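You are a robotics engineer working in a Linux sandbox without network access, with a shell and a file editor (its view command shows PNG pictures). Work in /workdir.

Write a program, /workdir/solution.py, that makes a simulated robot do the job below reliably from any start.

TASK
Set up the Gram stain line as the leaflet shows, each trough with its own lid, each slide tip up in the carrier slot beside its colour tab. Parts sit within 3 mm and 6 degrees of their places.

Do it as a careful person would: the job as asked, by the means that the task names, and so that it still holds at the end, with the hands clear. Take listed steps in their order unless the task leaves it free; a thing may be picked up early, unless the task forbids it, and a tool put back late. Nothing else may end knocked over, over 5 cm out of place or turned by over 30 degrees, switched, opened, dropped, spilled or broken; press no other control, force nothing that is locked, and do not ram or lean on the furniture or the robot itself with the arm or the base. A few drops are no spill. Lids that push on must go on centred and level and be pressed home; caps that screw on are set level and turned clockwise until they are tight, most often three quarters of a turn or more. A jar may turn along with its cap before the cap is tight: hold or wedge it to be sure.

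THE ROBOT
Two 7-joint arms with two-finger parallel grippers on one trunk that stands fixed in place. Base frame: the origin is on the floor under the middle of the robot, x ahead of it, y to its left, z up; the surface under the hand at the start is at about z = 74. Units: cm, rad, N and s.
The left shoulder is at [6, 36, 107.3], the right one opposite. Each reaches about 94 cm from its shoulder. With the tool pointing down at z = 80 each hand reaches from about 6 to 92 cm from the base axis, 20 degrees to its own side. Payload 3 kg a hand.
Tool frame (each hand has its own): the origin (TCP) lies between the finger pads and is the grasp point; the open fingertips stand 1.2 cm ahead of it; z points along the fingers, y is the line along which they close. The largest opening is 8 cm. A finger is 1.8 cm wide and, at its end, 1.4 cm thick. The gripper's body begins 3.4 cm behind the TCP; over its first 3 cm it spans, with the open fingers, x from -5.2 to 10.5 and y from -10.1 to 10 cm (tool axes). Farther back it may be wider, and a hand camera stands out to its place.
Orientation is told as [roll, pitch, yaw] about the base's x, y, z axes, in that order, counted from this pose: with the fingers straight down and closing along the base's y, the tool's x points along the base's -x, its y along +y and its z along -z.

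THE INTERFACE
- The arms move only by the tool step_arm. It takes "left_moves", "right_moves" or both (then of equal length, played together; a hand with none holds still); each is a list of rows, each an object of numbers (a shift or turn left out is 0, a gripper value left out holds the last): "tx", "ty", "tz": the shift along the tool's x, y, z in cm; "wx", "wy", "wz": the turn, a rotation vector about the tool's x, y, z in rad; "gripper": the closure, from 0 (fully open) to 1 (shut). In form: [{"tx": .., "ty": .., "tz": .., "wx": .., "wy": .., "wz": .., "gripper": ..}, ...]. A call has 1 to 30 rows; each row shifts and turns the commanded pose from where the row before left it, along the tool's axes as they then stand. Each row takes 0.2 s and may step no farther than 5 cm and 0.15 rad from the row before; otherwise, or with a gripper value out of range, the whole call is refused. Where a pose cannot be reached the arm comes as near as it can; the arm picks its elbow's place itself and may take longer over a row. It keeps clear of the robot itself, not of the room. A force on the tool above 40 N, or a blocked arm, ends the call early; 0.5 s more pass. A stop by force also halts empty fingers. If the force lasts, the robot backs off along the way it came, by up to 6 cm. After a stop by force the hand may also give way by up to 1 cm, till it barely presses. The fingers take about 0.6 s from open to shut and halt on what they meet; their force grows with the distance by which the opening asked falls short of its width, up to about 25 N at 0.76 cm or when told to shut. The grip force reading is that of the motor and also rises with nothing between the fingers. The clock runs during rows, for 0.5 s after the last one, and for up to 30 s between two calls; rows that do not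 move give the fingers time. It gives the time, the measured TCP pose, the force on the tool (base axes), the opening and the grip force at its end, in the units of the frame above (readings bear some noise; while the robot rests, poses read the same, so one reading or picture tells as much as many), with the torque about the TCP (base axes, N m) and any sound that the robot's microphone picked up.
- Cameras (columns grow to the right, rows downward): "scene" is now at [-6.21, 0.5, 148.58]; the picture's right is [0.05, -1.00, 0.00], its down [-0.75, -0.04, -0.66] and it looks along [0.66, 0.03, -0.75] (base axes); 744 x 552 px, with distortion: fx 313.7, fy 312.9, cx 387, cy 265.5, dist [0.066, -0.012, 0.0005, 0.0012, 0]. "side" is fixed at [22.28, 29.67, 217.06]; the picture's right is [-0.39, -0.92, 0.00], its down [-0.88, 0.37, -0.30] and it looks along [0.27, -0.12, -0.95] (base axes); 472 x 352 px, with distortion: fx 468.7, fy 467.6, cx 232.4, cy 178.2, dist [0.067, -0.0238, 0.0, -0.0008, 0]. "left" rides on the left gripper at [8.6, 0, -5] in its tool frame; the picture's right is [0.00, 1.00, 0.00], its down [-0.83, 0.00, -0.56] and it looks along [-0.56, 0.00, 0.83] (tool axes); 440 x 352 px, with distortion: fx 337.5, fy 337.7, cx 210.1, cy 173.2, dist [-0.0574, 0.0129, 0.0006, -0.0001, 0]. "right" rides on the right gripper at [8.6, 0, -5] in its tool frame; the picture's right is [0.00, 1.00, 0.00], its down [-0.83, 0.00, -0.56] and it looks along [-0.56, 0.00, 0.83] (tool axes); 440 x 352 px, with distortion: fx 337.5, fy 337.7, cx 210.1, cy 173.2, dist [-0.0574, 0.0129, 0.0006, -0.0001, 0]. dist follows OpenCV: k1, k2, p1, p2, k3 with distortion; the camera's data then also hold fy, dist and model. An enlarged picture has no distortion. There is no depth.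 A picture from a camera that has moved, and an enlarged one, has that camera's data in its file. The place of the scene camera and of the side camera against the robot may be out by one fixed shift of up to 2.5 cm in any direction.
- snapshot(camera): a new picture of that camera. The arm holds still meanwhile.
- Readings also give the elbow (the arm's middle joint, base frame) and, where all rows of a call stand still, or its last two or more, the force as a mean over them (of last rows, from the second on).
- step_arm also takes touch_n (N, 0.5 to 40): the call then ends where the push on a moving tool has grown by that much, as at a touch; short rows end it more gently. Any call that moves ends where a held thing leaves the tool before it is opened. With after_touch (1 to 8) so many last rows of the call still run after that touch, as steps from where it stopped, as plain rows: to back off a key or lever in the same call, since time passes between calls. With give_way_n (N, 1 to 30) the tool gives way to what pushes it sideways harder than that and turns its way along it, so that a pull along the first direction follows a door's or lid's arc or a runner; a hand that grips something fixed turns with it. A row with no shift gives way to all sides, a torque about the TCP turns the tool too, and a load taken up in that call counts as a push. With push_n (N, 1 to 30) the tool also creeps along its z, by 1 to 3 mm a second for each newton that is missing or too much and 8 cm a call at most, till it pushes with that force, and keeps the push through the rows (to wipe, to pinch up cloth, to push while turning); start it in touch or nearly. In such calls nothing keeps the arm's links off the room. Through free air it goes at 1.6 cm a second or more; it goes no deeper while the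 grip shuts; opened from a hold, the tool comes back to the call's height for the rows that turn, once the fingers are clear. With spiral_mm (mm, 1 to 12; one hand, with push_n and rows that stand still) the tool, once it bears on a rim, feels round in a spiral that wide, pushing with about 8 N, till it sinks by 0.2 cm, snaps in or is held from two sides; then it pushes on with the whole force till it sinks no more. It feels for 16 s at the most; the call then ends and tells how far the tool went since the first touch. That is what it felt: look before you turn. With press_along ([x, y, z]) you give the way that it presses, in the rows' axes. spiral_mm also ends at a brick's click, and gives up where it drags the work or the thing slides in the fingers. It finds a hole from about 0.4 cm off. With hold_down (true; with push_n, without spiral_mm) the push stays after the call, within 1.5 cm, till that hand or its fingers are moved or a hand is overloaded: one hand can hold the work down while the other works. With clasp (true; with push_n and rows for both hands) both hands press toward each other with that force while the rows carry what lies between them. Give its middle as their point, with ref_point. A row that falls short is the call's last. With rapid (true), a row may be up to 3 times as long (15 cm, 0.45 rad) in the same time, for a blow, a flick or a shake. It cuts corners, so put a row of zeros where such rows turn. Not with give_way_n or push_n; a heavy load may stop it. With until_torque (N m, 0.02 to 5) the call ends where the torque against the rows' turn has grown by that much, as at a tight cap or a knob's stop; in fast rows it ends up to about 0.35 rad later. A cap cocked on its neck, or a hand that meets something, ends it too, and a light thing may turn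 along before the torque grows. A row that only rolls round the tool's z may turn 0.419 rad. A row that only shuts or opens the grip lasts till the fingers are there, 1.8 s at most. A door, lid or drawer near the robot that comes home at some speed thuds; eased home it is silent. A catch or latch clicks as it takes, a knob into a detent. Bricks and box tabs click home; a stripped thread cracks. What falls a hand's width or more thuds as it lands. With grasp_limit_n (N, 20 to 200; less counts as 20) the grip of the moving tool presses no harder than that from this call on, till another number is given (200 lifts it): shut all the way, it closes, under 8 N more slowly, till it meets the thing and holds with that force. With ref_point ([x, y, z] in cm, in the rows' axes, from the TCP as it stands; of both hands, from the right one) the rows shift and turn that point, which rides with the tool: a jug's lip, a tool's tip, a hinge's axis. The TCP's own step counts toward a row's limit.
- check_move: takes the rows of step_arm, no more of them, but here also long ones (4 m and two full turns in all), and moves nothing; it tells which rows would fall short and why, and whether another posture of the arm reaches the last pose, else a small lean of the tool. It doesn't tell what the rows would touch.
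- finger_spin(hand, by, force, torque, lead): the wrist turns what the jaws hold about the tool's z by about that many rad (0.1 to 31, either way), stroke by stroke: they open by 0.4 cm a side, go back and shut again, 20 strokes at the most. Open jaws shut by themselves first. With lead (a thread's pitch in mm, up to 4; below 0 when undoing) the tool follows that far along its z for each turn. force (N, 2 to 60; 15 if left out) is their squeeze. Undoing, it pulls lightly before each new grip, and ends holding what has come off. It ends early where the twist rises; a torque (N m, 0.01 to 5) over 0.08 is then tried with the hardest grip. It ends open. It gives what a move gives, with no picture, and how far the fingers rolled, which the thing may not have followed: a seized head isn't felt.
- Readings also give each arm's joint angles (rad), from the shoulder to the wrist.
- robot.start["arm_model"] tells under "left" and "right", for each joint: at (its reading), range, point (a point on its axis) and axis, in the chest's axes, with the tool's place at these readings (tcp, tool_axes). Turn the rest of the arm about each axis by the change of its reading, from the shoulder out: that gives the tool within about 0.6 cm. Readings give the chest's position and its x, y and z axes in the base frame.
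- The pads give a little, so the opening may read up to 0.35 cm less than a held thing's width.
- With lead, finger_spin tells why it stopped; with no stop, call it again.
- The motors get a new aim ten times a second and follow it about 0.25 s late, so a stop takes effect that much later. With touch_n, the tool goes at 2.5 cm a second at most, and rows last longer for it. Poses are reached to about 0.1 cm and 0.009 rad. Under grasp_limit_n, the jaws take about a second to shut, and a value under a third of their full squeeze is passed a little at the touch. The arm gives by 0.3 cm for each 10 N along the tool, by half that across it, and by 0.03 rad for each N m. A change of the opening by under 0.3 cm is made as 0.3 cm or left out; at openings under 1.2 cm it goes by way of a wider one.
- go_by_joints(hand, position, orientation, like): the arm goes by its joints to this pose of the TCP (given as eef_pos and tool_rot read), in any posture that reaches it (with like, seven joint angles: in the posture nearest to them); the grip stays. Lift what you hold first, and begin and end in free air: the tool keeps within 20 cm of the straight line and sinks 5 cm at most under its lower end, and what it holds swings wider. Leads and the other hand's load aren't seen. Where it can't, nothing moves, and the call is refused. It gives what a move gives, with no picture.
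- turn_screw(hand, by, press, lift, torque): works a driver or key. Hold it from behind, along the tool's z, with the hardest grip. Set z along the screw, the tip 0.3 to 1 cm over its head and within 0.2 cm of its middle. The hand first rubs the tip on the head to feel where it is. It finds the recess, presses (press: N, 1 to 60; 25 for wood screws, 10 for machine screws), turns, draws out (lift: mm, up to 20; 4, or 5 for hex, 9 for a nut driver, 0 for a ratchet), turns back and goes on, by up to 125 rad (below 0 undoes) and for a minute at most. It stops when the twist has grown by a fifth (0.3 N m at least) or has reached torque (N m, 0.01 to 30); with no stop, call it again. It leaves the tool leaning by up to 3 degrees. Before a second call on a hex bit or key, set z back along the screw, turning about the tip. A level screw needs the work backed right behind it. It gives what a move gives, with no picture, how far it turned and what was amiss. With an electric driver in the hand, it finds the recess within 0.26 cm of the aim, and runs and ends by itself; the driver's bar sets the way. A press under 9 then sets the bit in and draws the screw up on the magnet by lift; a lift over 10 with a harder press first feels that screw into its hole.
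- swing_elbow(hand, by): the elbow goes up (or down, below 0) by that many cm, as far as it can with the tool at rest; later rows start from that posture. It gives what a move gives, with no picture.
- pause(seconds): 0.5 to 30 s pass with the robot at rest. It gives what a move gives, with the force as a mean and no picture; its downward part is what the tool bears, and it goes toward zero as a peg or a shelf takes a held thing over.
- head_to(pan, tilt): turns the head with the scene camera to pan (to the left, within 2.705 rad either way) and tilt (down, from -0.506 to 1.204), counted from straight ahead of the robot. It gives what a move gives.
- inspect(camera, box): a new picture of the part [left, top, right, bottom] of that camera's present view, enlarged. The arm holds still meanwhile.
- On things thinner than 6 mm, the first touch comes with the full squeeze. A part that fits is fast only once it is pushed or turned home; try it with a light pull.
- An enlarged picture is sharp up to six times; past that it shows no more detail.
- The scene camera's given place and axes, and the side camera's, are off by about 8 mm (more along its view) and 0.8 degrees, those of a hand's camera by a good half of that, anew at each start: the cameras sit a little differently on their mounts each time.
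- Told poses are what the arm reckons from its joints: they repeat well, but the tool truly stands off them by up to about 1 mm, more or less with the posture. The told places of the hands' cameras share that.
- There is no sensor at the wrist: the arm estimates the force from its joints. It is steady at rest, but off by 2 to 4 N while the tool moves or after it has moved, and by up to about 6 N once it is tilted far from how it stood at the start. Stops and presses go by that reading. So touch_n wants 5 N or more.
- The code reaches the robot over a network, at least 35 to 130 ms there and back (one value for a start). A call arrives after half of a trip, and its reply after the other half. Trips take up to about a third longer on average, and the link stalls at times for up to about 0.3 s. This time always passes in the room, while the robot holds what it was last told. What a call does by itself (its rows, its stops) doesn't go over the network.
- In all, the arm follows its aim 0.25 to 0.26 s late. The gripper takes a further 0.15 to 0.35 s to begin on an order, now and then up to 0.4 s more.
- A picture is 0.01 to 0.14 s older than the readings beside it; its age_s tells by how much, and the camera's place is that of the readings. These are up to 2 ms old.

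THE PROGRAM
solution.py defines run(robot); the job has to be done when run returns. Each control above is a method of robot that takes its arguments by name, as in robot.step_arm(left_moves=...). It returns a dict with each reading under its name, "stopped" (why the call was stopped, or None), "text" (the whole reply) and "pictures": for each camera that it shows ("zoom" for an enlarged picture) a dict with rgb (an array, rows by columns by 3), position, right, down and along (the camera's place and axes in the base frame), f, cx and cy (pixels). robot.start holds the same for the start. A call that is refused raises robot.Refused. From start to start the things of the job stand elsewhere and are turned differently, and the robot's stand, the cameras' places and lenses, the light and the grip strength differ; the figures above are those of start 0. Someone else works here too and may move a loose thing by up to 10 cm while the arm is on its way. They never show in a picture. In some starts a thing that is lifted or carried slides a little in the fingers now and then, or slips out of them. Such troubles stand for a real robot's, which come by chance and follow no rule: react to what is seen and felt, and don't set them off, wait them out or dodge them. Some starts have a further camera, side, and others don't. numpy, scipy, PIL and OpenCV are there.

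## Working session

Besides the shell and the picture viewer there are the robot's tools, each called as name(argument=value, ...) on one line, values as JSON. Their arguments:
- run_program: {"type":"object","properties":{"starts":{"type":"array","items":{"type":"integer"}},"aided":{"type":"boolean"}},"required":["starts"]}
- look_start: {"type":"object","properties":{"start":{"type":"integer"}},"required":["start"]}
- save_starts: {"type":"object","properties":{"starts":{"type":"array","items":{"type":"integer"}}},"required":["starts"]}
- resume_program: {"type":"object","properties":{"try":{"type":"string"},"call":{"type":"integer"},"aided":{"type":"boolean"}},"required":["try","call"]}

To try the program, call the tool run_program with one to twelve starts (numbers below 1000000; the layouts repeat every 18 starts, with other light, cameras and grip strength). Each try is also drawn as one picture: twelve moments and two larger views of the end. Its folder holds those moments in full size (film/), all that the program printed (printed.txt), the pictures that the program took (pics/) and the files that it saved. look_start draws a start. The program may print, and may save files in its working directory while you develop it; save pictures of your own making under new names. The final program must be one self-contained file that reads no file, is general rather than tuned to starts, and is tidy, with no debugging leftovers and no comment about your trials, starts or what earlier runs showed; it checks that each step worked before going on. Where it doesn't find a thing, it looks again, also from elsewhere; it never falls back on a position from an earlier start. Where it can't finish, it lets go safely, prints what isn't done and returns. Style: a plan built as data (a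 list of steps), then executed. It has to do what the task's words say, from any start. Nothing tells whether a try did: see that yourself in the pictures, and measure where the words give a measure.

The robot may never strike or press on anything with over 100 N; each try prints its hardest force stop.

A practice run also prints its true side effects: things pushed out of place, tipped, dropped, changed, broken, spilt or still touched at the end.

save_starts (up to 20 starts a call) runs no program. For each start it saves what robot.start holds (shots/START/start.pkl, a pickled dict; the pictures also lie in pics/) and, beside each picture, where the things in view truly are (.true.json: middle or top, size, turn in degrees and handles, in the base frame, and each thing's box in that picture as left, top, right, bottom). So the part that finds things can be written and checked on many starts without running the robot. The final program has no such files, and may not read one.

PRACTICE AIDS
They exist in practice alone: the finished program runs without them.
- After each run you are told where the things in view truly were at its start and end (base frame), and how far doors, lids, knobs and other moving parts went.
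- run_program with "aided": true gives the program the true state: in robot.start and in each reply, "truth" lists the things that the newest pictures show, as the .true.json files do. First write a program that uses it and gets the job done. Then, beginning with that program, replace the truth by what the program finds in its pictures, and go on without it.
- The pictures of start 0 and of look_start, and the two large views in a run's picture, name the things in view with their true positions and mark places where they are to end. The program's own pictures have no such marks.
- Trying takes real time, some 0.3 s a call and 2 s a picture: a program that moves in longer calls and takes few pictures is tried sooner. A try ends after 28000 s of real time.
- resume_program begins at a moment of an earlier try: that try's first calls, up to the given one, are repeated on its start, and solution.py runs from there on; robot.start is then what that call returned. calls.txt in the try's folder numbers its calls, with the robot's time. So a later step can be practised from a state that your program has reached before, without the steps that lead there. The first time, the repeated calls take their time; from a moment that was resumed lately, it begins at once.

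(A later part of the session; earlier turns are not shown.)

```bash
cd /workdir && ls && wc -l src/*.py && cat build.sh && cat src/a_head.py src/b_*.py
```

```text
__pycache__
build.sh
dev.py
devtail.py
lib0.py
meas.py
mont.py
ov.py
pics
pm.py
py
runs
shots
solution.py
src
start0
tmp
   88 src/a_head.py
  131 src/b_shapes.py
  379 src/c_vision.py
  214 src/d_hand.py
  137 src/e_parts.py
  266 src/f_scene.py
  379 src/g_job.py
 1594 total
#!/bin/bash
cd /workdir; cat src/*.py > solution.py; if [ "$1" != final ]; then cat devtail.py >> solution.py; fi; if [ "$1" = chaos ]; then sed -i "s/^CHAOS = 0/CHAOS = 1/" solution.py; fi; python -m py_compile solution.py && python -m pyflakes solution.py 2>/dev/null | head
"""Sets up the Gram stain line: troughs, lids, drip pan, carrier and slides, in the leaflet's order.

Lengths are in cm, angles in rad, and poses are 4 x 4 matrices. Every part is found by fitting the
outline of its shape to a picture. The rack serves as the target that calibrates the cameras.
"""
import heapq
import itertools
from collections import Counter, namedtuple
from contextlib import suppress
from functools import lru_cache

import cv2
import numpy as np
from scipy.optimize import linear_sum_assignment
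from scipy.spatial.transform import Rotation


# ---------------------------------------------------------------- poses

def pose(shift=(0, 0, 0), turn=(0, 0, 0)):
    """The pose with this position and this rotation vector."""
    result = np.eye(4)
    result[:3, :3] = cv2.Rodrigues(np.array(turn, float))[0]
    result[:3, 3] = shift
    return result


def flat(x, y, z, yaw=0.0):
    return pose((x, y, z), (0, 0, yaw))


def nudge(six):
    return pose(six[:3], six[3:6])


def inv(frame):
    result = np.eye(4)
    result[:3, :3] = frame[:3, :3].T
    result[:3, 3] = -frame[:3, :3].T @ frame[:3, 3]
    return result


def apply(frame, points):
    return np.asarray(points, float) @ frame[:3, :3].T + frame[:3, 3]


def turn_of(frame):
    return Rotation.from_matrix(frame[:3, :3]).as_rotvec()


def yaw_of(frame):
    return float(np.arctan2(frame[1, 0], frame[0, 0]))


def tilt_of(frame):
    return float(np.arctan2(np.hypot(*frame[:2, 2]), frame[2, 2]))


def wrap(angle, period=2 * np.pi):
    return (angle + period / 2) % period - period / 2


def raised(frame, height):
    return pose((0, 0, height)) @ frame


def at_height(frame, height):
    return raised(frame, height - frame[2, 3])


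def apart(first, second):
    """The level distance between two poses."""
    return float(np.linalg.norm(first[:2, 3] - second[:2, 3]))


def unit(vectors):
    return vectors / (np.linalg.norm(vectors, axis=-1, keepdims=True) + 1e-12)


def ramp(values, zero, one):
    return np.clip((values - zero) / (one - zero), 0, 1)


def span(half, step):
    count = int(round(half / step))
    return np.arange(-count, count + 1) * step


# ---------------------------------------------------------------- shapes

Block = namedtuple("Block", "low high colour upright_radius level_radius", defaults=(None, 0.0, 0.0))


def block(length, width, bottom, top, colour=None, x=0.0, y=0.0, radii=(0.0, 0.0)):
    return Block(np.array([x - length / 2, y - width / 2, bottom]),
                 np.array([x + length / 2, y + width / 2, top]), colour, *radii)


class Shape:
    """A thing made of blocks, with points strung along the edges of the blocks that have a colour.

    A part also shows its creases in a picture, and the rim of its mouth, which is a hollow block.
    """

    def __init__(self, blocks, spacing=0.25, creased=False, mouth=None):
        self.blocks, self.creased = blocks, creased
        self.lows = np.array([b.low for b in blocks])
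        self.highs = np.array([b.high for b in blocks])
        self.colours = np.array([b.colour or "" for b in blocks])
        self.colour = blocks[-1].colour
        self.size = self.highs.max(0) - self.lows.min(0)
        self.middle = pose((self.highs.max(0) + self.lows.min(0)) / 2)
        self.corners = np.array([list(itertools.product(*zip(b.low, b.high))) for b in blocks])
        rows = []
        for b in blocks + ([mouth] if mouth else []):
            for axis, ends in itertools.product(range(3), itertools.product((-1, 1), repeat=2)):
                trim = max(b.upright_radius, 0.15)
                length = b.high[axis] - b.low[axis] - 2 * trim
                if b.colour is None or length < 0.3:
                    continue
                normals = np.delete(np.eye(3), axis, 0) * np.array(ends)[:, None]
                middle = (b.low + b.high) / 2 + normals.sum(0) * (b.high - b.low) / 2
                radius = b.upright_radius if axis == 2 else b.level_radius
                if b is mouth and normals[1, 2] < 1:
                    continue
                if b is mouth:
                    normals[0] = normals[1]
                count, along, edge = int(np.ceil(length / spacing)), np.eye(3)[axis], len(rows)
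                for offset in ((np.arange(count) + 0.5) / count - 0.5) * length:
                    rows.append((middle + offset * along, along, *normals, radius, b.colour, edge))
        if rows:
            self.points, self.alongs, self.firsts, self.seconds, self.radii, self.tints, self.edges = map(
                np.array, zip(*rows))

    def cast(self, eye, targets, grow=0.0):
        """For the rays from the eye through the targets: how far on (1 = the target) they first hit, and what."""
        rays = (targets - eye)[:, None, :] + 1e-9
        near, far = (self.lows - grow - eye) / rays, (self.highs + grow - eye) / rays
        enter, leave = np.minimum(near, far).max(2), np.maximum(near, far).min(2)
        enter = np.where((enter < leave) & (enter > 0), enter, np.inf)
        return enter.min(1), enter.argmin(1)

    def distance(self, points):
        """The least distance between the blocks and points given in the shape's frame."""
        beyond = np.maximum(self.lows - points[:, None], points[:, None] - self.highs).clip(0)
        return float(np.sqrt((beyond ** 2).sum(2).min()))


def gap(shape, place, other, other_place, enough=3.0):
    """The distance between two shapes, up to `enough`. The edges of the second one must bear points."""
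    relative = inv(place) @ other_place
    corners = apply(relative, other.corners).reshape(-1, 3)
    if max((corners.min(0) - shape.highs.max(0)).max(), (shape.lows.min(0) - corners.max(0)).max()) > enough:
        return enough
    return min(enough, shape.distance(np.vstack([corners, apply(relative, other.points)])),
               other.distance(apply(inv(relative), shape.corners).reshape(-1, 3)))


# The frame of a thing lies in the middle of its underside; that of the rack on the floor of its middle bay.
BENCH_HEIGHT = 74.0
PLATE = 0.5
RIM = 1.12
BAYS = [7.6 * (2 - index) for index in range(5)]
TAB_ROW = -20.1
SLOTS = [1.5 * (2.5 - index) for index in range(6)]
HOLDERS = [5.6 * (2.5 - index) for index in range(6)]
SLIDE_FOOT = 0.8
CHAMFER = 1.46


def rack_shape():
    blocks = [block(9.52, 3.34, 0, 1.0, "black", y=TAB_ROW)]
    for y, side in itertools.product(BAYS, (-1, 1)):
        for bottom, top, wall in ((0, RIM - 0.3, 0.44), (RIM - 0.3, RIM, 0.32)):
            blocks.append(block(11.75, wall, bottom, top, "black", y=y + side * (5.76 - wall) / 2))
            blocks.append(block(wall, 5.76, bottom, top, "black", x=side * (11.75 - wall) / 2, y=y))
    return Shape(blocks, 0.6)


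def trough_shape(colour):
    labels = [block(0.02, 3.86, 3.33, 4.53, "label", x=x) for x in (-5.42, 5.42) if colour != "white"]
    return Shape(labels + [block(10.8, 4.8, 0, 6.0, colour, radii=(0.42, 0.1))], creased=True,
                 mouth=block(10.2, 4.2, 0.3, 5.97, colour))


def pan_shape(colour):
    return Shape([block(10.8, 4.8, 0, 2.2, colour, radii=(0.32, 0.1))], creased=True,
                 mouth=block(10.2, 4.2, 0.3, 2.17, colour))


def carrier_shape(colour):
    return Shape([block(9.9, 3.6, 0, 3.4, colour)], creased=True)


def lid_shape(colour):
    return Shape([block(10.1, 4.1, 0, 0.7, colour), block(10.8, 4.8, 0.7, 1.0, colour, radii=(0.1, 0.07)),
                  block(3.6, 1.4, 1.0, 2.6, colour, radii=(0.1, 0.07))], creased=True)


def slide_shape(colour):
    return Shape([block(0.1, 2.6, 0, 5.4, "glass"), block(0.1, 2.6, 5.4, 7.6, colour)], 0.12)


def finger_blocks(opening):
    taper = ((1.4, -0.9, 1.2), (1.8, -1.7, -0.9), (2.25, -2.6, -1.7), (2.7, -3.4, -2.6))
    return [block(1.8, thickness, back, front, y=side * (opening + thickness) / 2)
            for side in (-1, 1) for thickness, back, front in taper]


RACK = rack_shape()
RACK_PLATE = Shape([block(14.2, 40.7, -PLATE, -0.1, "white", x=-0.7, y=-1.35)], 1.0)
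STAND = Shape([block(3.25, 34.7, 0, 0.3, "white")] + [block(2.25, 3.6, 0.3, 2.4, "white", y=y) for y in HOLDERS], 0.4)
LEAFLET = Shape([block(0.3, 42, 0, 30, "paper")], 1.0)
LEAFLET_LEAN = pose(turn=(0, 0.52, 0))
# The gripper without its fingers, in the tool's frame: body, cable block, camera and wrist.
PALM = Shape([block(4.1, 20.4, -11, -3.4), block(3.2, 3.6, -8.3, -4.4, x=-3.6),
              block(9.1, 2.8, -8.2, -4.7, x=6.55), block(10, 10, -22, -11)])
```

```bash
cd /workdir && cat src/c_vision.py
```

```text
# ---------------------------------------------------------------- seeing

# Hue (degrees), its tolerance and the least saturation, once the bench has been balanced to grey.
HUES = {"red": (1, 11, 0.4), "brown": (27, 13, 0.3), "purple": (270, 28, 0.25), "teal": (188, 22, 0.25),
        "green": (135, 32, 0.3), "pink": (331, 20, 0.2), "blue": (225, 20, 0.3), "yellow": (47, 11, 0.4),
        "orange": (22, 11, 0.45)}
# Brightness and two colour differences, the latter weighted up because shading leaves them alone.
CONTRAST_AXES = np.array([[0.33, 0.34, 0.33], [1.2, 0, -1.2], [0.8, -1.6, 0.8]], np.float32)

# An edge is faint if the same colour lies on both its sides. `worth` is how much each point counts.
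Outline = namedtuple("Outline", "points alongs outwards colours faint worth")


def likeness(rgb, colour):
    """How well balanced pixels (the bench is 1, 1, 1) agree with a colour, from 0 to 1."""
    high, low, light = rgb.max(-1), rgb.min(-1), rgb.mean(-1)
    saturation = (high - low) / (high + 0.06)
    if colour == "black":
        return ramp(light, 0.68, 0.45) * ramp(saturation, 0.4, 0.22)
    warmth = (rgb[..., 0] - rgb[..., 2]) / (light + 0.06)
    if colour == "white":
        return ramp(warmth, 0.015, 0.06) * ramp(saturation, 0.3, 0.2) * ramp(light, 0.35, 0.55)
    if colour == "paper":
        return ramp(warmth, 0.055, 0.09)
    if colour == "label":
        return ramp(saturation, 0.35, 0.2) * ramp(light, 0.3, 0.45)
    if colour == "glass":
        return ramp(light, 0.3, 0.45)
    hue = cv2.cvtColor(rgb.reshape(-1, 1, 3), cv2.COLOR_RGB2HSV)[:, 0, 0].reshape(light.shape)
    middle, tolerance, least = HUES[colour]
    off = np.abs(wrap(hue - middle, 360))
    return ramp(off, 1.4 * tolerance, 0.8 * tolerance) * ramp(saturation, 0.6 * least, least)


def contrast(first, second):
    """The difference between two colours, as a share of their brightness."""
    return np.linalg.norm((first - second) @ CONTRAST_AXES.T, axis=-1) / ((first + second).mean(-1) / 2 + 0.25)


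def camera_pose(picture):
    axes = np.column_stack([picture["right"], picture["down"], picture["along"]])
    return pose(picture["position"], Rotation.from_matrix(axes).as_rotvec())


class View:
    """A picture, balanced so that the bench is grey, and the camera that took it."""

    def __init__(self, picture, correction, bench_colour):
        self.told = camera_pose(picture)
        self.pose = self.told @ correction
        self.focal = np.array([picture["f"], picture.get("fy", picture["f"])])
        self.centre = np.array([picture["cx"], picture["cy"]])
        self.distortion = np.array(picture.get("dist", np.zeros(5)), float)
        self.rgb = (picture["rgb"] / np.asarray(bench_colour)).astype(np.float32)
        self.size = np.array(self.rgb.shape[1::-1])
        self.things = []
        self.blurred = {}

    def project(self, points, frame=None):
        """The pixels of points given in the base frame, or in `frame` as seen from the camera."""
        seen = apply(inv(self.pose) if frame is None else frame, points)
        plane = np.clip(seen[..., :2] / np.maximum(seen[..., 2:], 1e-3), -2, 2)
        x, y = plane[..., 0], plane[..., 1]
        k1, k2, p1, p2, k3 = self.distortion
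        r = np.minimum(x * x + y * y, 2.5)
        gain = 1 + r * (k1 + r * (k2 + r * k3))
        bent = [x * gain + 2 * p1 * x * y + p2 * (r + 2 * x * x), y * gain + p1 * (r + 2 * y * y) + 2 * p2 * x * y]
        return np.stack(bent, -1) * self.focal + self.centre

    def contains(self, pixels, border=3):
        return ((pixels >= border) & (pixels <= self.size - 1 - border)).all(-1)

    def pixel_size(self, point):
        return float(np.linalg.norm(point - self.pose[:3, 3]) / self.focal[0])

    def sample(self, pixels, blur):
        """The colours of the blurred picture at these pixels."""
        blur = round(blur * 5) / 5
        if blur not in self.blurred:
            self.blurred[blur] = cv2.GaussianBlur(self.rgb, (0, 0), blur)
        spots = np.asarray(pixels, np.float32).reshape(-1, 2)
        padded = np.resize(spots, (len(spots) // 1024 + 1, 1024, 2))
        values = cv2.remap(self.blurred[blur], padded, None, cv2.INTER_LINEAR, borderMode=cv2.BORDER_REPLICATE)
        return values.reshape(-1, 3)[:len(spots)].reshape(pixels.shape[:-1] + (3,))

    def hindrances(self, points, beside, owner):
        """Which points on a shape's edges lie behind other known things, and which have one of its colour beside."""
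        hidden, merged = np.zeros((2, len(points)), bool)
        for shape, place in self.things:
            if shape is not owner:
                local = inv(place)
                eye = apply(local, self.pose[:3, 3])
                hidden |= shape.cast(eye, apply(local, points), 0.08)[0] < 0.985
                if shape.colour == owner.colour and shape is not RACK_PLATE:
                    merged |= shape.cast(eye, apply(local, beside))[0] < (9 if owner.creased else 1.06)
        return hidden, merged

    def silhouette(self, shape, place, level, middle, half, cell):
        """A map of the level plane round `middle`, with ones where the shape covers it as seen from the camera."""
        eye, corners = self.pose[:3, 3], apply(place, shape.corners)
        spots = eye[:2] + (corners[..., :2] - eye[:2]) * (eye[2] - level) / np.maximum(eye[2] - corners[..., 2:], 1)
        count = int(round(half / cell))
        mask = np.zeros((2 * count + 1, 2 * count + 1), np.uint8)
        for polygon in ((spots - middle)[..., ::-1] / cell + count).clip(-9999, 9999):
            cv2.fillConvexPoly(mask, cv2.convexHull((16 * polygon).astype(np.int32)), 1, shift=4)
        return mask


def match(view, shape, place, reach, yaws, cell=0.4, wary=True):
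    """Shifts a shape by up to `reach` and turns it by each yaw till its colour fills its silhouette and ends there.

    If wary, it leaves out known things of that colour. Returns the best pose and its score, which is 1 at the most.
    """
    colour, middle, level = shape.colour, place[:2, 3], place[2, 3]
    eye, top = view.pose[:3, 3], apply(place, shape.corners)[..., 2].max()
    stretch = (eye[2] - level) / max(eye[2] - top, 5)
    half = stretch * np.linalg.norm(apply(place, shape.corners)[..., :2] - middle, axis=-1).max() + 3 * cell
    half = cell * np.ceil((half + (stretch - 1) * np.linalg.norm(middle - eye[:2])) / cell)
    axis = span(reach + half, cell)
    ground = np.stack(np.broadcast_arrays(middle[0] + axis[:, None], middle[1] + axis, level), -1)
    pixels = view.project(ground)
    blur = max(0.6, 0.3 * cell / view.pixel_size(place[:3, 3]))
    fill = (likeness(view.sample(pixels, blur), colour) * view.contains(pixels, 0)).astype(np.float32)
    for other, other_place in view.things if wary else ():
        if other is not shape and (colour in other.colours or other is LEAFLET):
            fill *= 1 - view.silhouette(other, other_place, level, middle, axis[-1], cell)
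    best = (place, 0.0)
    for yaw in yaws if fill.sum() * cell ** 2 > 12 else ():
        turned = pose(place[:3, 3]) @ pose(turn=(0, 0, yaw)) @ pose(turn=turn_of(place))
        inside = view.silhouette(shape, turned, level, middle, half, cell)
        band = cv2.dilate(inside, np.ones((5, 5), np.uint8)) - inside
        scores = cv2.matchTemplate(fill, (inside / inside.sum() - band / band.sum()).astype(np.float32), cv2.TM_CCORR)
        if scores.max() > best[1]:
            shift = (np.array(np.unravel_index(scores.argmax(), scores.shape)) - len(scores) // 2) * cell
            best = (pose((*shift, 0)) @ turned, float(scores.max()))
    return best


def outline(view, shape, place):
    """The points of a shape's edges that show in this view, in the shape's frame."""
    eye = apply(inv(place), view.pose[:3, 3])
    rays = unit(shape.points - eye)
    facing = np.array([(rays * shape.firsts).sum(1), (rays * shape.seconds).sum(1)])
    creased = shape.creased and view.pixel_size(place[:3, 3]) < 0.1
    creases = creased & (facing < -0.15).all(0) & (shape.radii < 0.2) & (shape.tints == shape.colour)
    keep = np.flatnonzero(creases | (facing.prod(0) < 0))
    corners, alongs, radii = shape.points[keep], shape.alongs[keep], shape.radii[keep, None]
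    creases, colours, away = creases[keep], shape.tints[keep], shape.firsts[keep] + shape.seconds[keep]
    outwards = unit(np.cross(alongs, rays[keep]))
    outwards *= np.where((outwards * away).sum(1, keepdims=True) < 0, -1, 1)
    beside = corners + outwards * max(0.04, 2 * view.pixel_size(place[:3, 3]))
    reach, struck = shape.cast(eye, beside)
    covered = shape.cast(eye, corners, -0.04)[0] < 0.995
    points = corners + radii * (np.where(creases[:, None], unit(away), outwards) - away)
    world = apply(place, points)
    hidden, merged = view.hindrances(world, apply(place, beside), shape)
    faint = creases | merged | np.isfinite(reach) & (shape.colours[struck] == colours)
    shown = ~covered & ~hidden & view.contains(view.project(world)) & (creased | ~faint)
    # The points of one edge err together, so that a long edge counts no more than eight points do.
    edges = shape.edges[keep]
    worth = np.where(faint, 0.3, 1) / np.maximum(((edges == edges[:, None]) & shown).sum(1) / 8, 1)
    return Outline(*(field[shown] for field in (points, alongs, outwards, colours, faint, worth)))


def edge_normals(view, line, seen):
    """The pixels of an outline and the unit vectors in the picture that point out of it."""
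    pixels = view.project(line.points, seen)
    along = unit(view.project(line.points + 0.02 * line.alongs, seen) - pixels)
    normals = along[:, ::-1] * [1, -1]
    outward = view.project(line.points + 0.02 * line.outwards, seen) - pixels
    return pixels, normals * np.where((normals * outward).sum(1) < 0, -1, 1)[:, None]


def plausibility(line, inner, outer):
    """How far what is seen on the two sides of an outline suits the colours that should lie there."""
    result = np.zeros(inner.shape[:-1], np.float32)
    for colour in set(line.colours):
        own = line.colours == colour
        within, beyond = likeness(inner[own], colour), likeness(outer[own], colour)
        doubt = {"white": 0.5, "glass": 0.0}.get(colour, 0.85)
        if colour == "black":
            doubt *= ramp(outer[own].mean(-1) / (inner[own].mean(-1) + 0.02), 1.5, 1.15)
        result[own] = np.where(line.faint[own, None], 0.1 + 0.45 * (within + beyond),
                               (0.1 + 0.9 * within) * (1 - doubt * beyond))
    return result


def rate(view, shape, place, trials, slack, most=120):
    """Rates trial poses near `place` from 0 to 1, by the edges found within `slack` pixels of their outline."""
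    line = outline(view, shape, place)
    if len(line.points) < 8:
        return np.zeros(len(trials))
    line = Outline(*(field[::len(line.points) // most + 1] for field in line))
    camera = inv(view.pose)
    normals = edge_normals(view, line, camera @ place)[1][:, None, :]
    moved = np.einsum("tij,nj->nti", trials[:, :3, :3], line.points) + trials[:, :3, 3]
    pixels = view.project(moved, camera)
    inner, outer = (view.sample(pixels + side * slack * normals, max(0.8, 0.45 * slack)) for side in (-1, 1))
    step = contrast(inner, outer)
    clear = np.where(np.isin(line.colours, ("white", "glass")) | line.faint, 0.08, 0.35)[:, None]
    evidence = step / (step + 0.3 * clear) * plausibility(line, inner, outer)
    return line.worth @ (evidence * view.contains(pixels, 0)) / line.worth.sum()


def narrow_down(views, shape, locate, spread, rounds=4):
    """A rough search for the parameters, expected within `spread` of zero, that `locate` turns into a shape's pose."""
    random = np.random.default_rng(0)
    best = np.zeros(len(spread))
    for width, slack in zip(np.geomspace(1.2, 0.6 / rounds, rounds), np.geomspace(7 + rounds / 2, 3, rounds)):
        trials = np.vstack([best, best + width * np.asarray(spread) * random.standard_normal((300, len(spread)))])
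        places = np.array([locate(trial) for trial in trials])
        scores = np.mean([rate(view, shape, places[0], places, slack) for view in views], 0)
        best = trials[(scores - 0.004 * ((trials / np.maximum(spread, 1e-6)) ** 2).sum(1)).argmax()]
    return best


def find_edges(view, line, seen, reach):
    """Looks across an outline for the true edge: its pixels, the normals and a weight for each."""
    pixels, normals = edge_normals(view, line, seen)
    offsets = span(reach + 1, 0.5)
    across = pixels[:, None] + offsets[:, None] * normals[:, None]
    lengthwise = span(3, 1)[:, None] * (normals[:, ::-1] * [1, -1])[:, None]
    profile = view.sample(across[:, :, None] + lengthwise[:, None], 0.6).mean(2)
    change = np.linalg.norm((profile[:, 2:] - profile[:, :-2]) @ CONTRAST_AXES.T, axis=-1)
    strength = change / (profile.mean((1, 2))[:, None] + 0.25)
    spots, offsets = across[:, 2:-2], offsets[2:-2]
    before, here, after = strength[:, :-2], strength[:, 1:-1], strength[:, 2:]
    suits = plausibility(line, *(view.sample(spots + side * normals[:, None], 0.8) for side in (-2.2, 2.2)))
    merit = (here > before) * (here >= after) * np.sqrt(here) * suits * np.exp(-0.5 * (offsets / reach) ** 2)
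    best = (np.arange(len(pixels)), merit.argmax(1))
    fraction = 0.5 * (after[best] - before[best]) / np.maximum(2 * here[best] - after[best] - before[best], 1e-6)
    found = pixels + (offsets[best[1]] + 0.5 * np.clip(fraction, -0.5, 0.5))[:, None] * normals
    weights = ramp(here[best], 0.008, 0.03) * ramp(suits[best], 0.03, 0.3) * (merit[best] > 0)
    return found, normals, weights * view.contains(found)


def fit(sights, spread, reaches=(5, 3, 2), start=None):
    """Finds the parameters that lay outlines on edges.

    A sight is (view, shape, locate); locate(parameters) gives the poses of the camera and of the shape.
    The parameters are expected within `spread` of zero. Returns them, and for each sight the share of
    its outline that lies on an edge.
    """
    spread = np.asarray(spread, float)
    free = np.flatnonzero(spread)
    values = np.zeros(len(spread)) if start is None else np.array(start, float)

    def misses(parameters):
        parts = []
        for (view, _, locate), (line, found, normals, _) in zip(sights, matches):
            camera, place = locate(parameters)
            parts.append(((view.project(line.points, inv(camera) @ place) - found) * normals).sum(1))
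        return parts

    for reach in reaches:
        matches = []
        for view, shape, locate in sights:
            camera, place = locate(values)
            line = outline(view, shape, view.pose @ inv(camera) @ place)
            edges = (find_edges(view, line, inv(camera) @ place, reach) if len(line.points)
                     else (np.zeros((0, 2)), np.zeros((0, 2)), np.zeros(0)))
            matches.append((line, *edges))
        trust = np.concatenate([weights * line.worth for line, _, _, weights in matches])
        for scale in (0.5 * reach, 0.35 * reach, 0.25 * reach, 0.25 * reach):
            miss = np.concatenate(misses(values))
            slopes = np.column_stack([(np.concatenate(misses(values + 1e-4 * np.eye(len(spread))[k])) - miss) / 1e-4
                                      for k in free])
            weighted = slopes.T * (0.5 * trust / (1 + (miss / scale) ** 2))
            stiffness = 1 / spread[free] ** 2
            values[free] -= np.linalg.solve(weighted @ slopes + np.diag(stiffness),
                                            weighted @ miss + stiffness * values[free])
    shares = [float(line.worth @ (weights * (np.abs(miss) < 1.4 + 1.2 * line.faint)) / max(line.worth.sum(), 10))
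              for (line, _, _, weights), miss in zip(matches, misses(values))]
    return values, shares


def settle(view, shape, place, spread, reaches=(4, 3, 2), pivot=None):
    """Fits a shape that is within `spread` of a pose, along the axes of the pivot (by default level ones).

    Returns its pose and the share of its outline that fits.
    """
    pivot = flat(*place[:3, 3], yaw_of(place)) if pivot is None else pivot
    offset = inv(pivot) @ place
    values, shares = fit([(view, shape, lambda v: (view.pose, pivot @ nudge(v) @ offset))], spread, reaches)
    return pivot @ nudge(values) @ offset, shares[0]


def track(view, shape, place, spread, pivot=None):
    """As settle, for a shape whose outline may lie many pixels off."""
    pivot = flat(*place[:3, 3], yaw_of(place)) if pivot is None else pivot
    offset = inv(pivot) @ place
    sights = [(view, shape, lambda v: (view.pose, pivot @ nudge(v) @ offset))]
    values, shares = fit(sights, spread)
    if shares[0] < 0.85:
        start = narrow_down([view], shape, lambda v: pivot @ nudge(v) @ offset, spread)
        far_values, far_shares = fit(sights, spread, start=start)
        if far_shares[0] > shares[0] + 0.12:
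            values, shares = far_values, far_shares
    return pivot @ nudge(values) @ offset, shares[0]


def displacement(view, shape, first, second):
    """How many pixels the outline of a shape moves across itself between two poses, at its 15 % that move most."""
    line, camera = outline(view, shape, second), inv(view.pose)
    pixels, normals = edge_normals(view, line, camera @ second)
    return np.quantile(np.abs(((view.project(line.points, camera @ first) - pixels) * normals).sum(1)), 0.85)


def read_colours(view, patches, names):
    """Shares out the colour names among patches of points. Returns them in that order, and the poorest likeness."""
    table = np.array([[likeness(view.sample(view.project(patch), 1.0), name).mean() for name in names]
                      for patch in patches])
    rows, columns = linear_sum_assignment(-table)
    return [names[column] for column in columns], table[rows, columns].min()


def search(view, shape, places, reach, cell=0.5):
    """Looks for a shape within `reach` of the poses, turned any way. Returns the best pose and its merit."""
    half_turn = np.arange(12) * np.pi / 12
    leads = sorted((match(view, shape, place, reach, half_turn, cell) for place in places), key=lambda m: -m[1])
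    best = (None, 0.0)
    for place, score in leads[:3]:
        if score > 0.25:
            place, score = match(view, shape, place, 1.5, span(0.2, 0.04), 0.25)
            place, share = settle(view, shape, place, (0.4, 0.4, 0, 0, 0, 0.05), (6, 4, 2))
            best = max(best, (place, score * share), key=lambda m: m[1])
    return best


def align(views, shape, place, spread, rounds=0):
    """Fits a shape to several views, with a spread along the base's axes.

    Returns its pose and its merit: the share of the outline that fits, less if the colour within is wrong.
    """
    pivot = pose((place @ shape.middle)[:3, 3])
    offset = inv(pivot) @ place
    start = narrow_down(views, shape, lambda v: pivot @ nudge(v) @ offset, spread, rounds) if rounds else None
    values, shares = fit([(view, shape, lambda v, view=view: (view.pose, pivot @ nudge(v) @ offset)) for view in views],
                         spread, (8, 5, 3, 2), start)
    place = pivot @ nudge(values) @ offset
    worths = [outline(view, shape, place).worth.sum() + 1e-6 for view in views]
    body = shape.blocks[-1]
    points = apply(place, body.low + (body.high - body.low) * list(itertools.product((0.15, 0.4, 0.6, 0.85), repeat=3)))
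    fills = [0.5]
    for view in views:
        pixels = view.project(points)
        shown = view.contains(pixels) & ~view.hindrances(points, points, shape)[0]
        fills += list(likeness(view.sample(pixels, 1.0), shape.colour)[shown])
    return place, float(np.dot(shares, worths) / max(sum(worths), 40) * ramp(np.mean(fills), 0.1, 0.6))


def unevenness(views, shape, place):
    """How much detail the top face of a shape shows, as a mouth or slots do; None if it is not seen."""
    half = shape.size[:2] / 2 - 0.25
    points = apply(place, [(x, y, shape.size[2]) for x in span(half[0], 0.1) for y in span(half[1], 0.1)])
    results = []
    for view in views:
        pixels = view.project(points)
        shown = view.contains(pixels) & ~view.hindrances(points, points, shape)[0]
        if unit(view.pose[:3, 3] - points.mean(0)) @ place[:3, 2] > 0.3 and shown.mean() > 0.4:
            fine, coarse = (view.sample(pixels[shown], blur) for blur in (1.0, 2.4))
            results.append(contrast(fine, coarse).mean())
    return max(results, default=None)


def line_up(view, carrier, place):
    """Shifts and turns a carrier within its play till the dark chamfers inside both its walls lie where they show."""
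    moves = np.array(list(itertools.product(span(0.4, 0.02), span(0.04, 0.008))))
    trials = [place @ flat(0, y, 0, yaw) for y, yaw in moves]
    stripes = np.array([[[(x, side * (CHAMFER + aside), carrier.size[2]) for x in span(4.8, 0.15)] for side in (-1, 1)]
                        for aside in (0, -0.2, 0.2)])
    points = apply(place, stripes[0]).reshape(-1, 3)
    shown = view.contains(view.project(points)) & ~view.hindrances(points, points, carrier)[0]
    pixels = view.project(np.stack([apply(trial, stripes) for trial in trials], 1))
    dark, inner, outer = view.sample(pixels, 0.8).mean(-1)
    darkness = (1 - dark / np.minimum(inner, outer).clip(0.05)).clip(-0.3, 0.3) * shown.reshape(2, -1).all(0)
    return trials[(darkness.mean(2).min(1) - moves ** 2 @ (0.02, 4)).argmax()]
```

```bash
cd /workdir && cat src/d_hand.py src/e_parts.py
```

```text
# ---------------------------------------------------------------- moving

DOWN = pose(turn=(0, np.pi, 0))
CAMERA_MOUNT = pose((8.615, 0, -5), (0, -0.5968, 0)) @ flat(0, 0, 0, np.pi / 2)
FULL_OPENING = 8.0
TOUCH = 7.0
MOST_LEAN = 1.12


class Trouble(Exception):
    """Something did not go as it should."""


def tool_pose(x, y, z, roll=0.0, pitch=0.0, yaw=0.0):
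    return pose((x, y, z), Rotation.from_euler("xyz", (roll, pitch, yaw)).as_rotvec()) @ DOWN


def leaning_pose(coordinates):
    """The tool pose with these coordinates: its position, its lean about x and y, and its twist about its own axis."""
    return pose(coordinates[:3], (*coordinates[3:5], 0)) @ flat(0, 0, 0, coordinates[5]) @ DOWN


def backed(tool, distance):
    return tool @ pose((0, 0, -distance))


def closure(opening):
    return float(np.clip(1 - opening / FULL_OPENING, 0, 1))


def rows_between(poses):
    steps = [inv(before) @ after for before, after in zip(poses, poses[1:])]
    return [dict(zip(("tx", "ty", "tz", "wx", "wy", "wz"), map(float, (*step[:3, 3], *turn_of(step)))))
            for step in steps]


@lru_cache(maxsize=None)
def gripper_shape(opening):
    return Shape(PALM.blocks + finger_blocks(opening))


class Camera:
    """What is known about one camera: how it sits on its mount and how it shows the bench."""

    def __init__(self):
        self.correction = np.eye(4)
        self.bench_colour = np.ones(3)

    def view(self, picture):
        return View(picture, self.correction, self.bench_colour)

    def balance(self, picture, points):
        """Takes the prevailing light colour at these points for that of the bench."""
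        view = View(picture, self.correction, np.ones(3))
        pixels = view.project(points)
        colours = view.sample(pixels, 1.5)[view.contains(pixels)]
        if len(colours) < 20:
            return
        chosen = colours[colours.sum(1) >= np.median(colours.sum(1))]
        for tolerance in (0.5, 0.25, 0.15):
            off = contrast(colours / np.median(chosen, 0).clip(1), np.ones(3))
            chosen = colours[off <= max(tolerance, np.quantile(off, 0.2))]
        self.bench_colour = chosen.mean(0).clip(1)


class Hand:
    """One arm with its gripper and camera. `aim` is the pose that the tool was last sent to."""

    def __init__(self, robot, name):
        self.robot, self.name = robot, name
        self.side = 1 if name == "left" else -1
        self.shoulder = np.add(robot.start["chest position"], robot.start["arm_model"][name]["point"][0])
        self.rest = tool_pose(self.shoulder[0] + 26, self.shoulder[1] + 14 * self.side, BENCH_HEIGHT + 30)
        self.camera = Camera()
        self.load = self.held = self.origin = None
        self.read(robot.start)
        self.aim = self.measured

    def read(self, reply):
        self.measured = tool_pose(*reply[self.name + "_eef_pos"], *reply[self.name + "_tool_rot"])
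        self.opening = reply[self.name + "_opening"]
        self.elbow = np.array(reply[self.name + "_elbow"])
        self.wound_up = np.abs(reply[self.name + "_joint angles"])[[0, 2]].max() > 1.6

    def resting(self):
        return np.linalg.norm(self.aim - self.rest) < 1

    def shape(self):
        return gripper_shape(round(self.opening, 1))

    def easy_yaw(self, tool):
        """The yaw at which the wrist stands in the middle of its range."""
        x, y = tool[:2, 3] - self.shoulder[:2]
        return np.arctan2(y, x) - self.side * np.pi / 4

    def coordinates(self, tool):
        """The coordinates of a tool pose, with the twist in the wrist's range."""
        upright, easy = tool @ DOWN, self.easy_yaw(tool)
        lean = tilt_of(upright) * unit(np.array([-upright[1, 2], upright[0, 2]]))
        return np.array([*tool[:3, 3], *lean, easy + wrap(yaw_of(pose(turn=(*-lean, 0)) @ upright) - easy)])

    def strain(self, tool):
        """How awkward a tool pose is for the arm: 0 if it is easy, infinite if it is out of reach."""
        if -tool[2, 2] < np.cos(MOST_LEAN):
            return np.inf
        flange = tool[:3, 3] - 20.7 * tool[:3, 2] - self.shoulder
        along = flange @ tool[:3, 2]
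        stretch = np.hypot(along, np.linalg.norm(flange - along * tool[:3, 2]) - 8.8)
        across = -self.side * tool[1, 3] - 0.9 * (tool[0, 3] - 30)
        if stretch > 70.5 or across > 25:
            return np.inf
        twist = abs(self.coordinates(tool)[5] - self.easy_yaw(tool))
        return np.inf if twist > 2.6 else float(
            1.5 * ramp(stretch, 66, 70.5) + 2 * ramp(stretch, 28, 18) + 3 * ramp(across, 10, 25)
            + 1.5 * ramp(twist, 1.6, 2.6) + 1.5 * tilt_of(tool @ DOWN))

    def effort(self, tool):
        """The strain of taking or leaving something with this tool pose."""
        strain = self.strain(tool)
        return max(strain, self.strain(raised(tool, 8))) if np.isfinite(strain) else strain

    def reaches(self, place):
        return np.isfinite(self.effort(tool_pose(*raised(place, 5)[:3, 3], yaw=self.easy_yaw(place))))

    def leg(self, start, end, stride):
        """The poses along a straight way that begins and ends gently and never winds the wrist past its range."""
        first, last = self.coordinates(start), self.coordinates(end)
        length = max(np.linalg.norm((last - first)[:3]) / stride, np.linalg.norm((last - first)[3:]) / 0.125)
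        if length < 0.002:
            return []
        count = int(np.ceil(length)) + 2
        speeds = np.minimum(np.arange(1, count + 1), np.arange(count, 0, -1)).clip(max=3)
        return [leaning_pose(first + share * (last - first)) for share in np.cumsum(speeds) / speeds.sum()]

    def can_follow(self, waypoints):
        """Asks the robot whether the arm could go through the waypoints."""
        legs = [self.leg(start, end, 6) for start, end in zip([self.aim] + waypoints, waypoints)]
        skip = sum(map(len, legs)) // (30 - len(legs)) + 1
        poses = [self.aim] + [tool for leg in legs for tool in leg[::-skip][::-1]] + waypoints[-1:]
        return "fall short" not in self.robot.check_move(**{self.name + "_moves": rows_between(poses)})["text"]

    def unwind(self):
        """Brings an arm that is caught in an awkward posture to its rest, joint by joint."""
        self.read(self.robot.go_by_joints(hand=self.name, position=self.rest[:3, 3].tolist(), orientation=[0, 0, 0],
                                          like=self.robot.start[self.name + "_joint angles"]))
        self.aim = self.measured

    def play(self, poses, opening=None, **options):
        """Takes the tool through the poses. Returns whether a touch ended that."""
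        rows = rows_between([self.aim] + poses)
        if opening is not None:
            rows[0]["gripper"] = closure(opening)
        reply = self.robot.step_arm(**{self.name + "_moves": rows}, **options)
        self.read(reply)
        miss = inv(poses[-1]) @ self.measured
        short = max(np.linalg.norm(miss[:3, 3]), 15 * np.linalg.norm(turn_of(miss)))
        self.aim = self.measured if reply["stopped"] or short > 0.6 else poses[-1]
        if reply["stopped"] and "left the tool" in reply["stopped"]:
            raise Trouble(f"it slipped out of the {self.name} hand")
        if reply["stopped"] and "touch_n" in options:
            return True
        if reply["stopped"] or short > 1.5:
            raise Trouble(f"the {self.name} arm was stopped or fell short ({reply['stopped']})")
        return False

    def move(self, waypoints, stride=4.5, opening=None):
        """Goes through the waypoints in free air."""
        queue, start = [], self.aim
        for waypoint in waypoints:
            way, start = self.leg(start, waypoint, stride), waypoint
            if queue and len(queue) + len(way) > 29:
                self.play(queue, opening)
                queue = []
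            queue += way
            while len(queue) > 29:
                self.play(queue[:29], opening)
                queue = queue[29:]
        self.play(queue + [start], opening)

    def feel(self, waypoints, stride=0.5, touch=TOUCH):
        """Goes slowly through the waypoints. Returns whether it met something on the way."""
        corners, poses = [self.coordinates(tool) for tool in [self.aim] + waypoints], []
        for first, last in zip(corners, corners[1:]):
            count = int(max(np.linalg.norm((last - first)[:3]) / stride, np.linalg.norm((last - first)[3:]) / 0.04)) + 1
            poses += [leaning_pose(first + share * (last - first)) for share in np.arange(1, count + 1) / count]
        return any(self.play(poses[index:index + 30], touch_n=touch) for index in range(0, len(poses), 30))

    def feel_round(self):
        """Presses the load down lightly and feels in a spiral for the way in."""
        self.read(self.robot.step_arm(**{self.name + "_moves": [{}, {}]}, push_n=10, spiral_mm=5,
                                      press_along=[-float(share) for share in self.aim[2, :3]]))
        self.aim = self.measured

    def raise_elbow(self):
        """The elbow drifts to one side as the arm works, till a joint runs out of range. This swings it up again."""
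        ahead, elbow = unit((backed(self.aim, 20.7)[:3, 3] - self.shoulder)[:2]), self.elbow - self.shoulder
        if abs(ahead[0] * elbow[1] - ahead[1] * elbow[0]) > 8:
            self.read(self.robot.swing_elbow(hand=self.name, by=40))

    def grip(self, opening, **options):
        self.read(self.robot.step_arm(**{self.name + "_moves": [{"gripper": closure(opening)}]}, **options))

    def picture(self):
        """A picture from the hand's camera. Its pose also tells that of the tool, more finely than the readings."""
        picture = self.robot.snapshot(camera=self.name)["pictures"][self.name]
        self.aim = camera_pose(picture) @ inv(CAMERA_MOUNT)
        return picture

    def facing(self, target, distance, yaw, pitch):
        """The tool pose from which the camera looks straight at a point."""
        tool = tool_pose(0, 0, 0, 0, pitch, yaw)
        return pose(target - apply(tool @ CAMERA_MOUNT, (0, 0, distance))) @ tool


# ---------------------------------------------------------------- the parts

HALF_TURN = flat(0, 0, 0, np.pi)
ON_END, ON_SIDE = pose(turn=(0, np.pi / 2, 0)), pose(turn=(np.pi / 2, 0, 0))

Grip = namedtuple("Grip", "tcp width cost")
# rescues: further grips, for a part that lies badly; entry: how deep the part sinks into its seat;
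# room: how much wider than the part the fingers open; squeeze: their force limit.
Kind = namedtuple("Kind", "make_shape grips rescues entry room squeeze", defaults=(1.2, 200))


def top_grips(width, tips, offsets, yaw=0.0, cost=0.0):
    """Ways to take a part by two faces `width` apart, with the fingertips down to the height `tips` on it."""
    result = []
    for offset, lean in itertools.product(offsets, (0, -0.1, 0.1, -0.2, 0.2, -0.3, 0.3, -0.42, 0.42)):
        tcp = tool_pose(offset, 0, tips + 1.2 * np.cos(lean) + 0.9 * abs(np.sin(lean)), 0, lean, yaw)
        result += [Grip(side @ tcp, width, cost + 0.1 * abs(offset)) for side in (np.eye(4), HALF_TURN)]
    return result


def box_grips(length, width, height, rolls=(np.eye(4), ON_SIDE)):
    """Ways to take a box that lies any way up, by two long faces, from all round their edges."""
    result = []
    for roll, angle in itertools.product(rolls, np.arange(24) * np.pi / 12):
        _, across, deep = np.abs(roll[:3, :3] @ (length, width, height))
        for x, z in itertools.product((-1, 0, 1), repeat=2):
            if x * np.sin(angle) + z * np.cos(angle) > 0.6 * np.hypot(x, z) + 0.01:
                tcp = pose((x * (length / 2 - 0.8), 0, z * max(deep / 2 - 0.8, 0.6)), (0, angle, 0)) @ DOWN
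                result += [Grip(pose((0, 0, height / 2)) @ roll @ tcp @ side, across, 3 + 0.3 * abs(x))
                           for side in (np.eye(4), HALF_TURN)]
    return result


def wall_grips(height):
    """Ways to take an open box by an end wall, with one finger in its mouth."""
    return [Grip(side @ pose((x, 0.35 * np.tan(lean), height - 0.6), (lean, 0, 0)) @ tool_pose(0, 0, 0, yaw=np.pi / 2),
                 0.3, 3) for x in (-5.25, 5.25) for lean in span(0.75, 0.15) for side in (np.eye(4), HALF_TURN)]


KINDS = {
    "trough": Kind(trough_shape, top_grips(4.8, 4.1, (0, -1.7, 1.7, -3.3, 3.3)),
                   box_grips(10.8, 4.8, 6.0) + wall_grips(6.0), RIM),
    "lid": Kind(lid_shape, top_grips(1.4, 1.25, (0, -0.8, 0.8)) + top_grips(3.6, 1.25, (0,), np.pi / 2, 0.8),
                box_grips(10.8, 4.8, 1.7, [np.eye(4)]), 0.7),
    "drip pan": Kind(pan_shape, top_grips(4.8, 1.35, (0, -3.3, 3.3)) + top_grips(0.3, 1.35, (-5.25, 5.25), np.pi / 2),
                     box_grips(10.8, 4.8, 2.2) + wall_grips(2.2), RIM),
    "carrier": Kind(carrier_shape, top_grips(3.6, 2.2, (0, -2, 2, -4, 4)) + top_grips(3.6, 2.65, (0, -2, 2, -4, 4), cost=1),
                    box_grips(9.9, 3.6, 3.4), 1.9, room=0.8),
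    "slide": Kind(slide_shape, top_grips(2.6, 5.95, (0,)), [], 3.0, squeeze=20),
}

# The part of this kind and colour goes to `seat`, which is a pose on the rack, once `after` is in its place.
Step = namedtuple("Step", "kind colour seat after")


def make_plan(tab_colours):
    """The leaflet's steps. The slides go in from the far slot to the near one, each beside the tab of its colour."""
    stains = list(zip(("purple", "brown", "white", "red"), BAYS))
    return ([Step("trough", colour, flat(0, bay, 0), None) for colour, bay in stains]
            + [Step("lid", colour, flat(0, bay, 5.3), ("trough", colour)) for colour, bay in stains]
            + [Step("drip pan", "teal", flat(0, BAYS[4], 0), None),
               Step("carrier", "black", flat(0, BAYS[4], 0.3), ("drip pan", "teal"))]
            + [Step("slide", colour, flat(slot, BAYS[4], 0.7), ("carrier", "black"))
               for colour, slot in zip(tab_colours, SLOTS)])


class Part:
    """A loose part and its step of the plan. `place` is where it was last seen, and None while it is in a hand."""

    def __init__(self, step):
        self.step, self.kind = step, KINDS[step.kind]
        self.name = f"{step.colour} {step.kind}"
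        self.shape = self.kind.make_shape(step.colour)
        self.is_slide = step.kind == "slide"
        self.place = None
        self.lost = False
        self.seated = False
        self.tried = []
        # The ways in which it can lie on the bench, in the order of how much it takes to set it upright.
        turns = [np.eye(4)] if step.kind in ("lid", "slide") else [np.eye(4), ON_END, ON_SIDE, ON_SIDE @ ON_SIDE]
        rests = [turn @ inv(self.shape.middle) for turn in turns]
        self.rests = [raised(rest, -lowest(self.shape, rest)) for rest in rests]

    def nearest_rest(self, place):
        """The number of the rest that is most like a pose, and that rest turned end for end if need be."""
        options = [(number, rest @ side) for number, rest in enumerate(self.rests) for side in (np.eye(4), HALF_TURN)]
        return min(options, key=lambda option: tilt_of(place @ inv(option[1])))

    def flattened(self, place, level):
        """The pose laid quite flat on the bench, or None if it leans or is raised."""
        rest = self.nearest_rest(place)[1]
        spot = place @ inv(rest)
        if tilt_of(spot) < 0.05 and spot[2, 3] < level + 0.3:
            return flat(*spot[:2, 3], level, yaw_of(spot)) @ rest
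        return None

    def refit(self, views, place):
        """Fits a pose anew, and returns it with its merit.

        The outline of a box does not tell which face is its top. The labels do, and the detail of a mouth or slots.
        """
        count, unseen = {"trough": (2, 0.02), "drip pan": (2, 0.02), "carrier": (4, 0.04)}.get(self.step.kind, (1, 0))
        rolls = [self.shape.middle @ pose(turn=(2 * np.pi * index / count, 0, 0)) @ inv(self.shape.middle)
                 for index in range(count)]
        finds = [align(views, self.shape, place @ roll, (0.3, 0.3, 0.3, 0.06, 0.06, 0.06), rounds)
                 for roll in rolls for rounds in (0, 8)]
        return max(finds, key=lambda find: 0.15 * find[1] + (unevenness(views, self.shape, find[0]) or unseen))

    def pinches(self):
        """For a part that leans sideways: grips that close level on its edges, and the rest in which they leave it."""
        roll = np.arctan2(*self.place[2, 1:3])
        level = self.shape.middle @ pose(turn=(-roll, 0, 0))
        width = float(np.abs([np.cos(roll), np.sin(roll)]) @ self.shape.size[1:])
        grips = [grip._replace(tcp=level @ grip.tcp) for tips in span(1.2, 0.3)
                 for grip in top_grips(width, tips, (0, -2, 2, -4, 4), cost=3 * tips)]
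        return grips, raised(inv(level), -lowest(self.shape, inv(level)))

    def fits(self, seat, place):
        """Whether a pose is as near to the seat as that of a part that sits in it."""
        error = inv(seat) @ turned_like(place, seat)
        play, lean = (0.4, 0.09) if self.is_slide or self.step.kind == "carrier" else (0.3, 0.04)
        return np.abs(error[:2, 3]).max() < play and abs(error[2, 3]) < 0.35 and tilt_of(error) < lean


def lowest(shape, place):
    return apply(place, shape.corners)[..., 2].min()


def highest(shape, place):
    return apply(place, shape.corners)[..., 2].max()


def turned_like(place, reference):
    """The pose, or the same turned end for end, whichever is more like the reference."""
    return place if place[:3, 0] @ reference[:3, 0] >= 0 else place @ HALF_TURN
```

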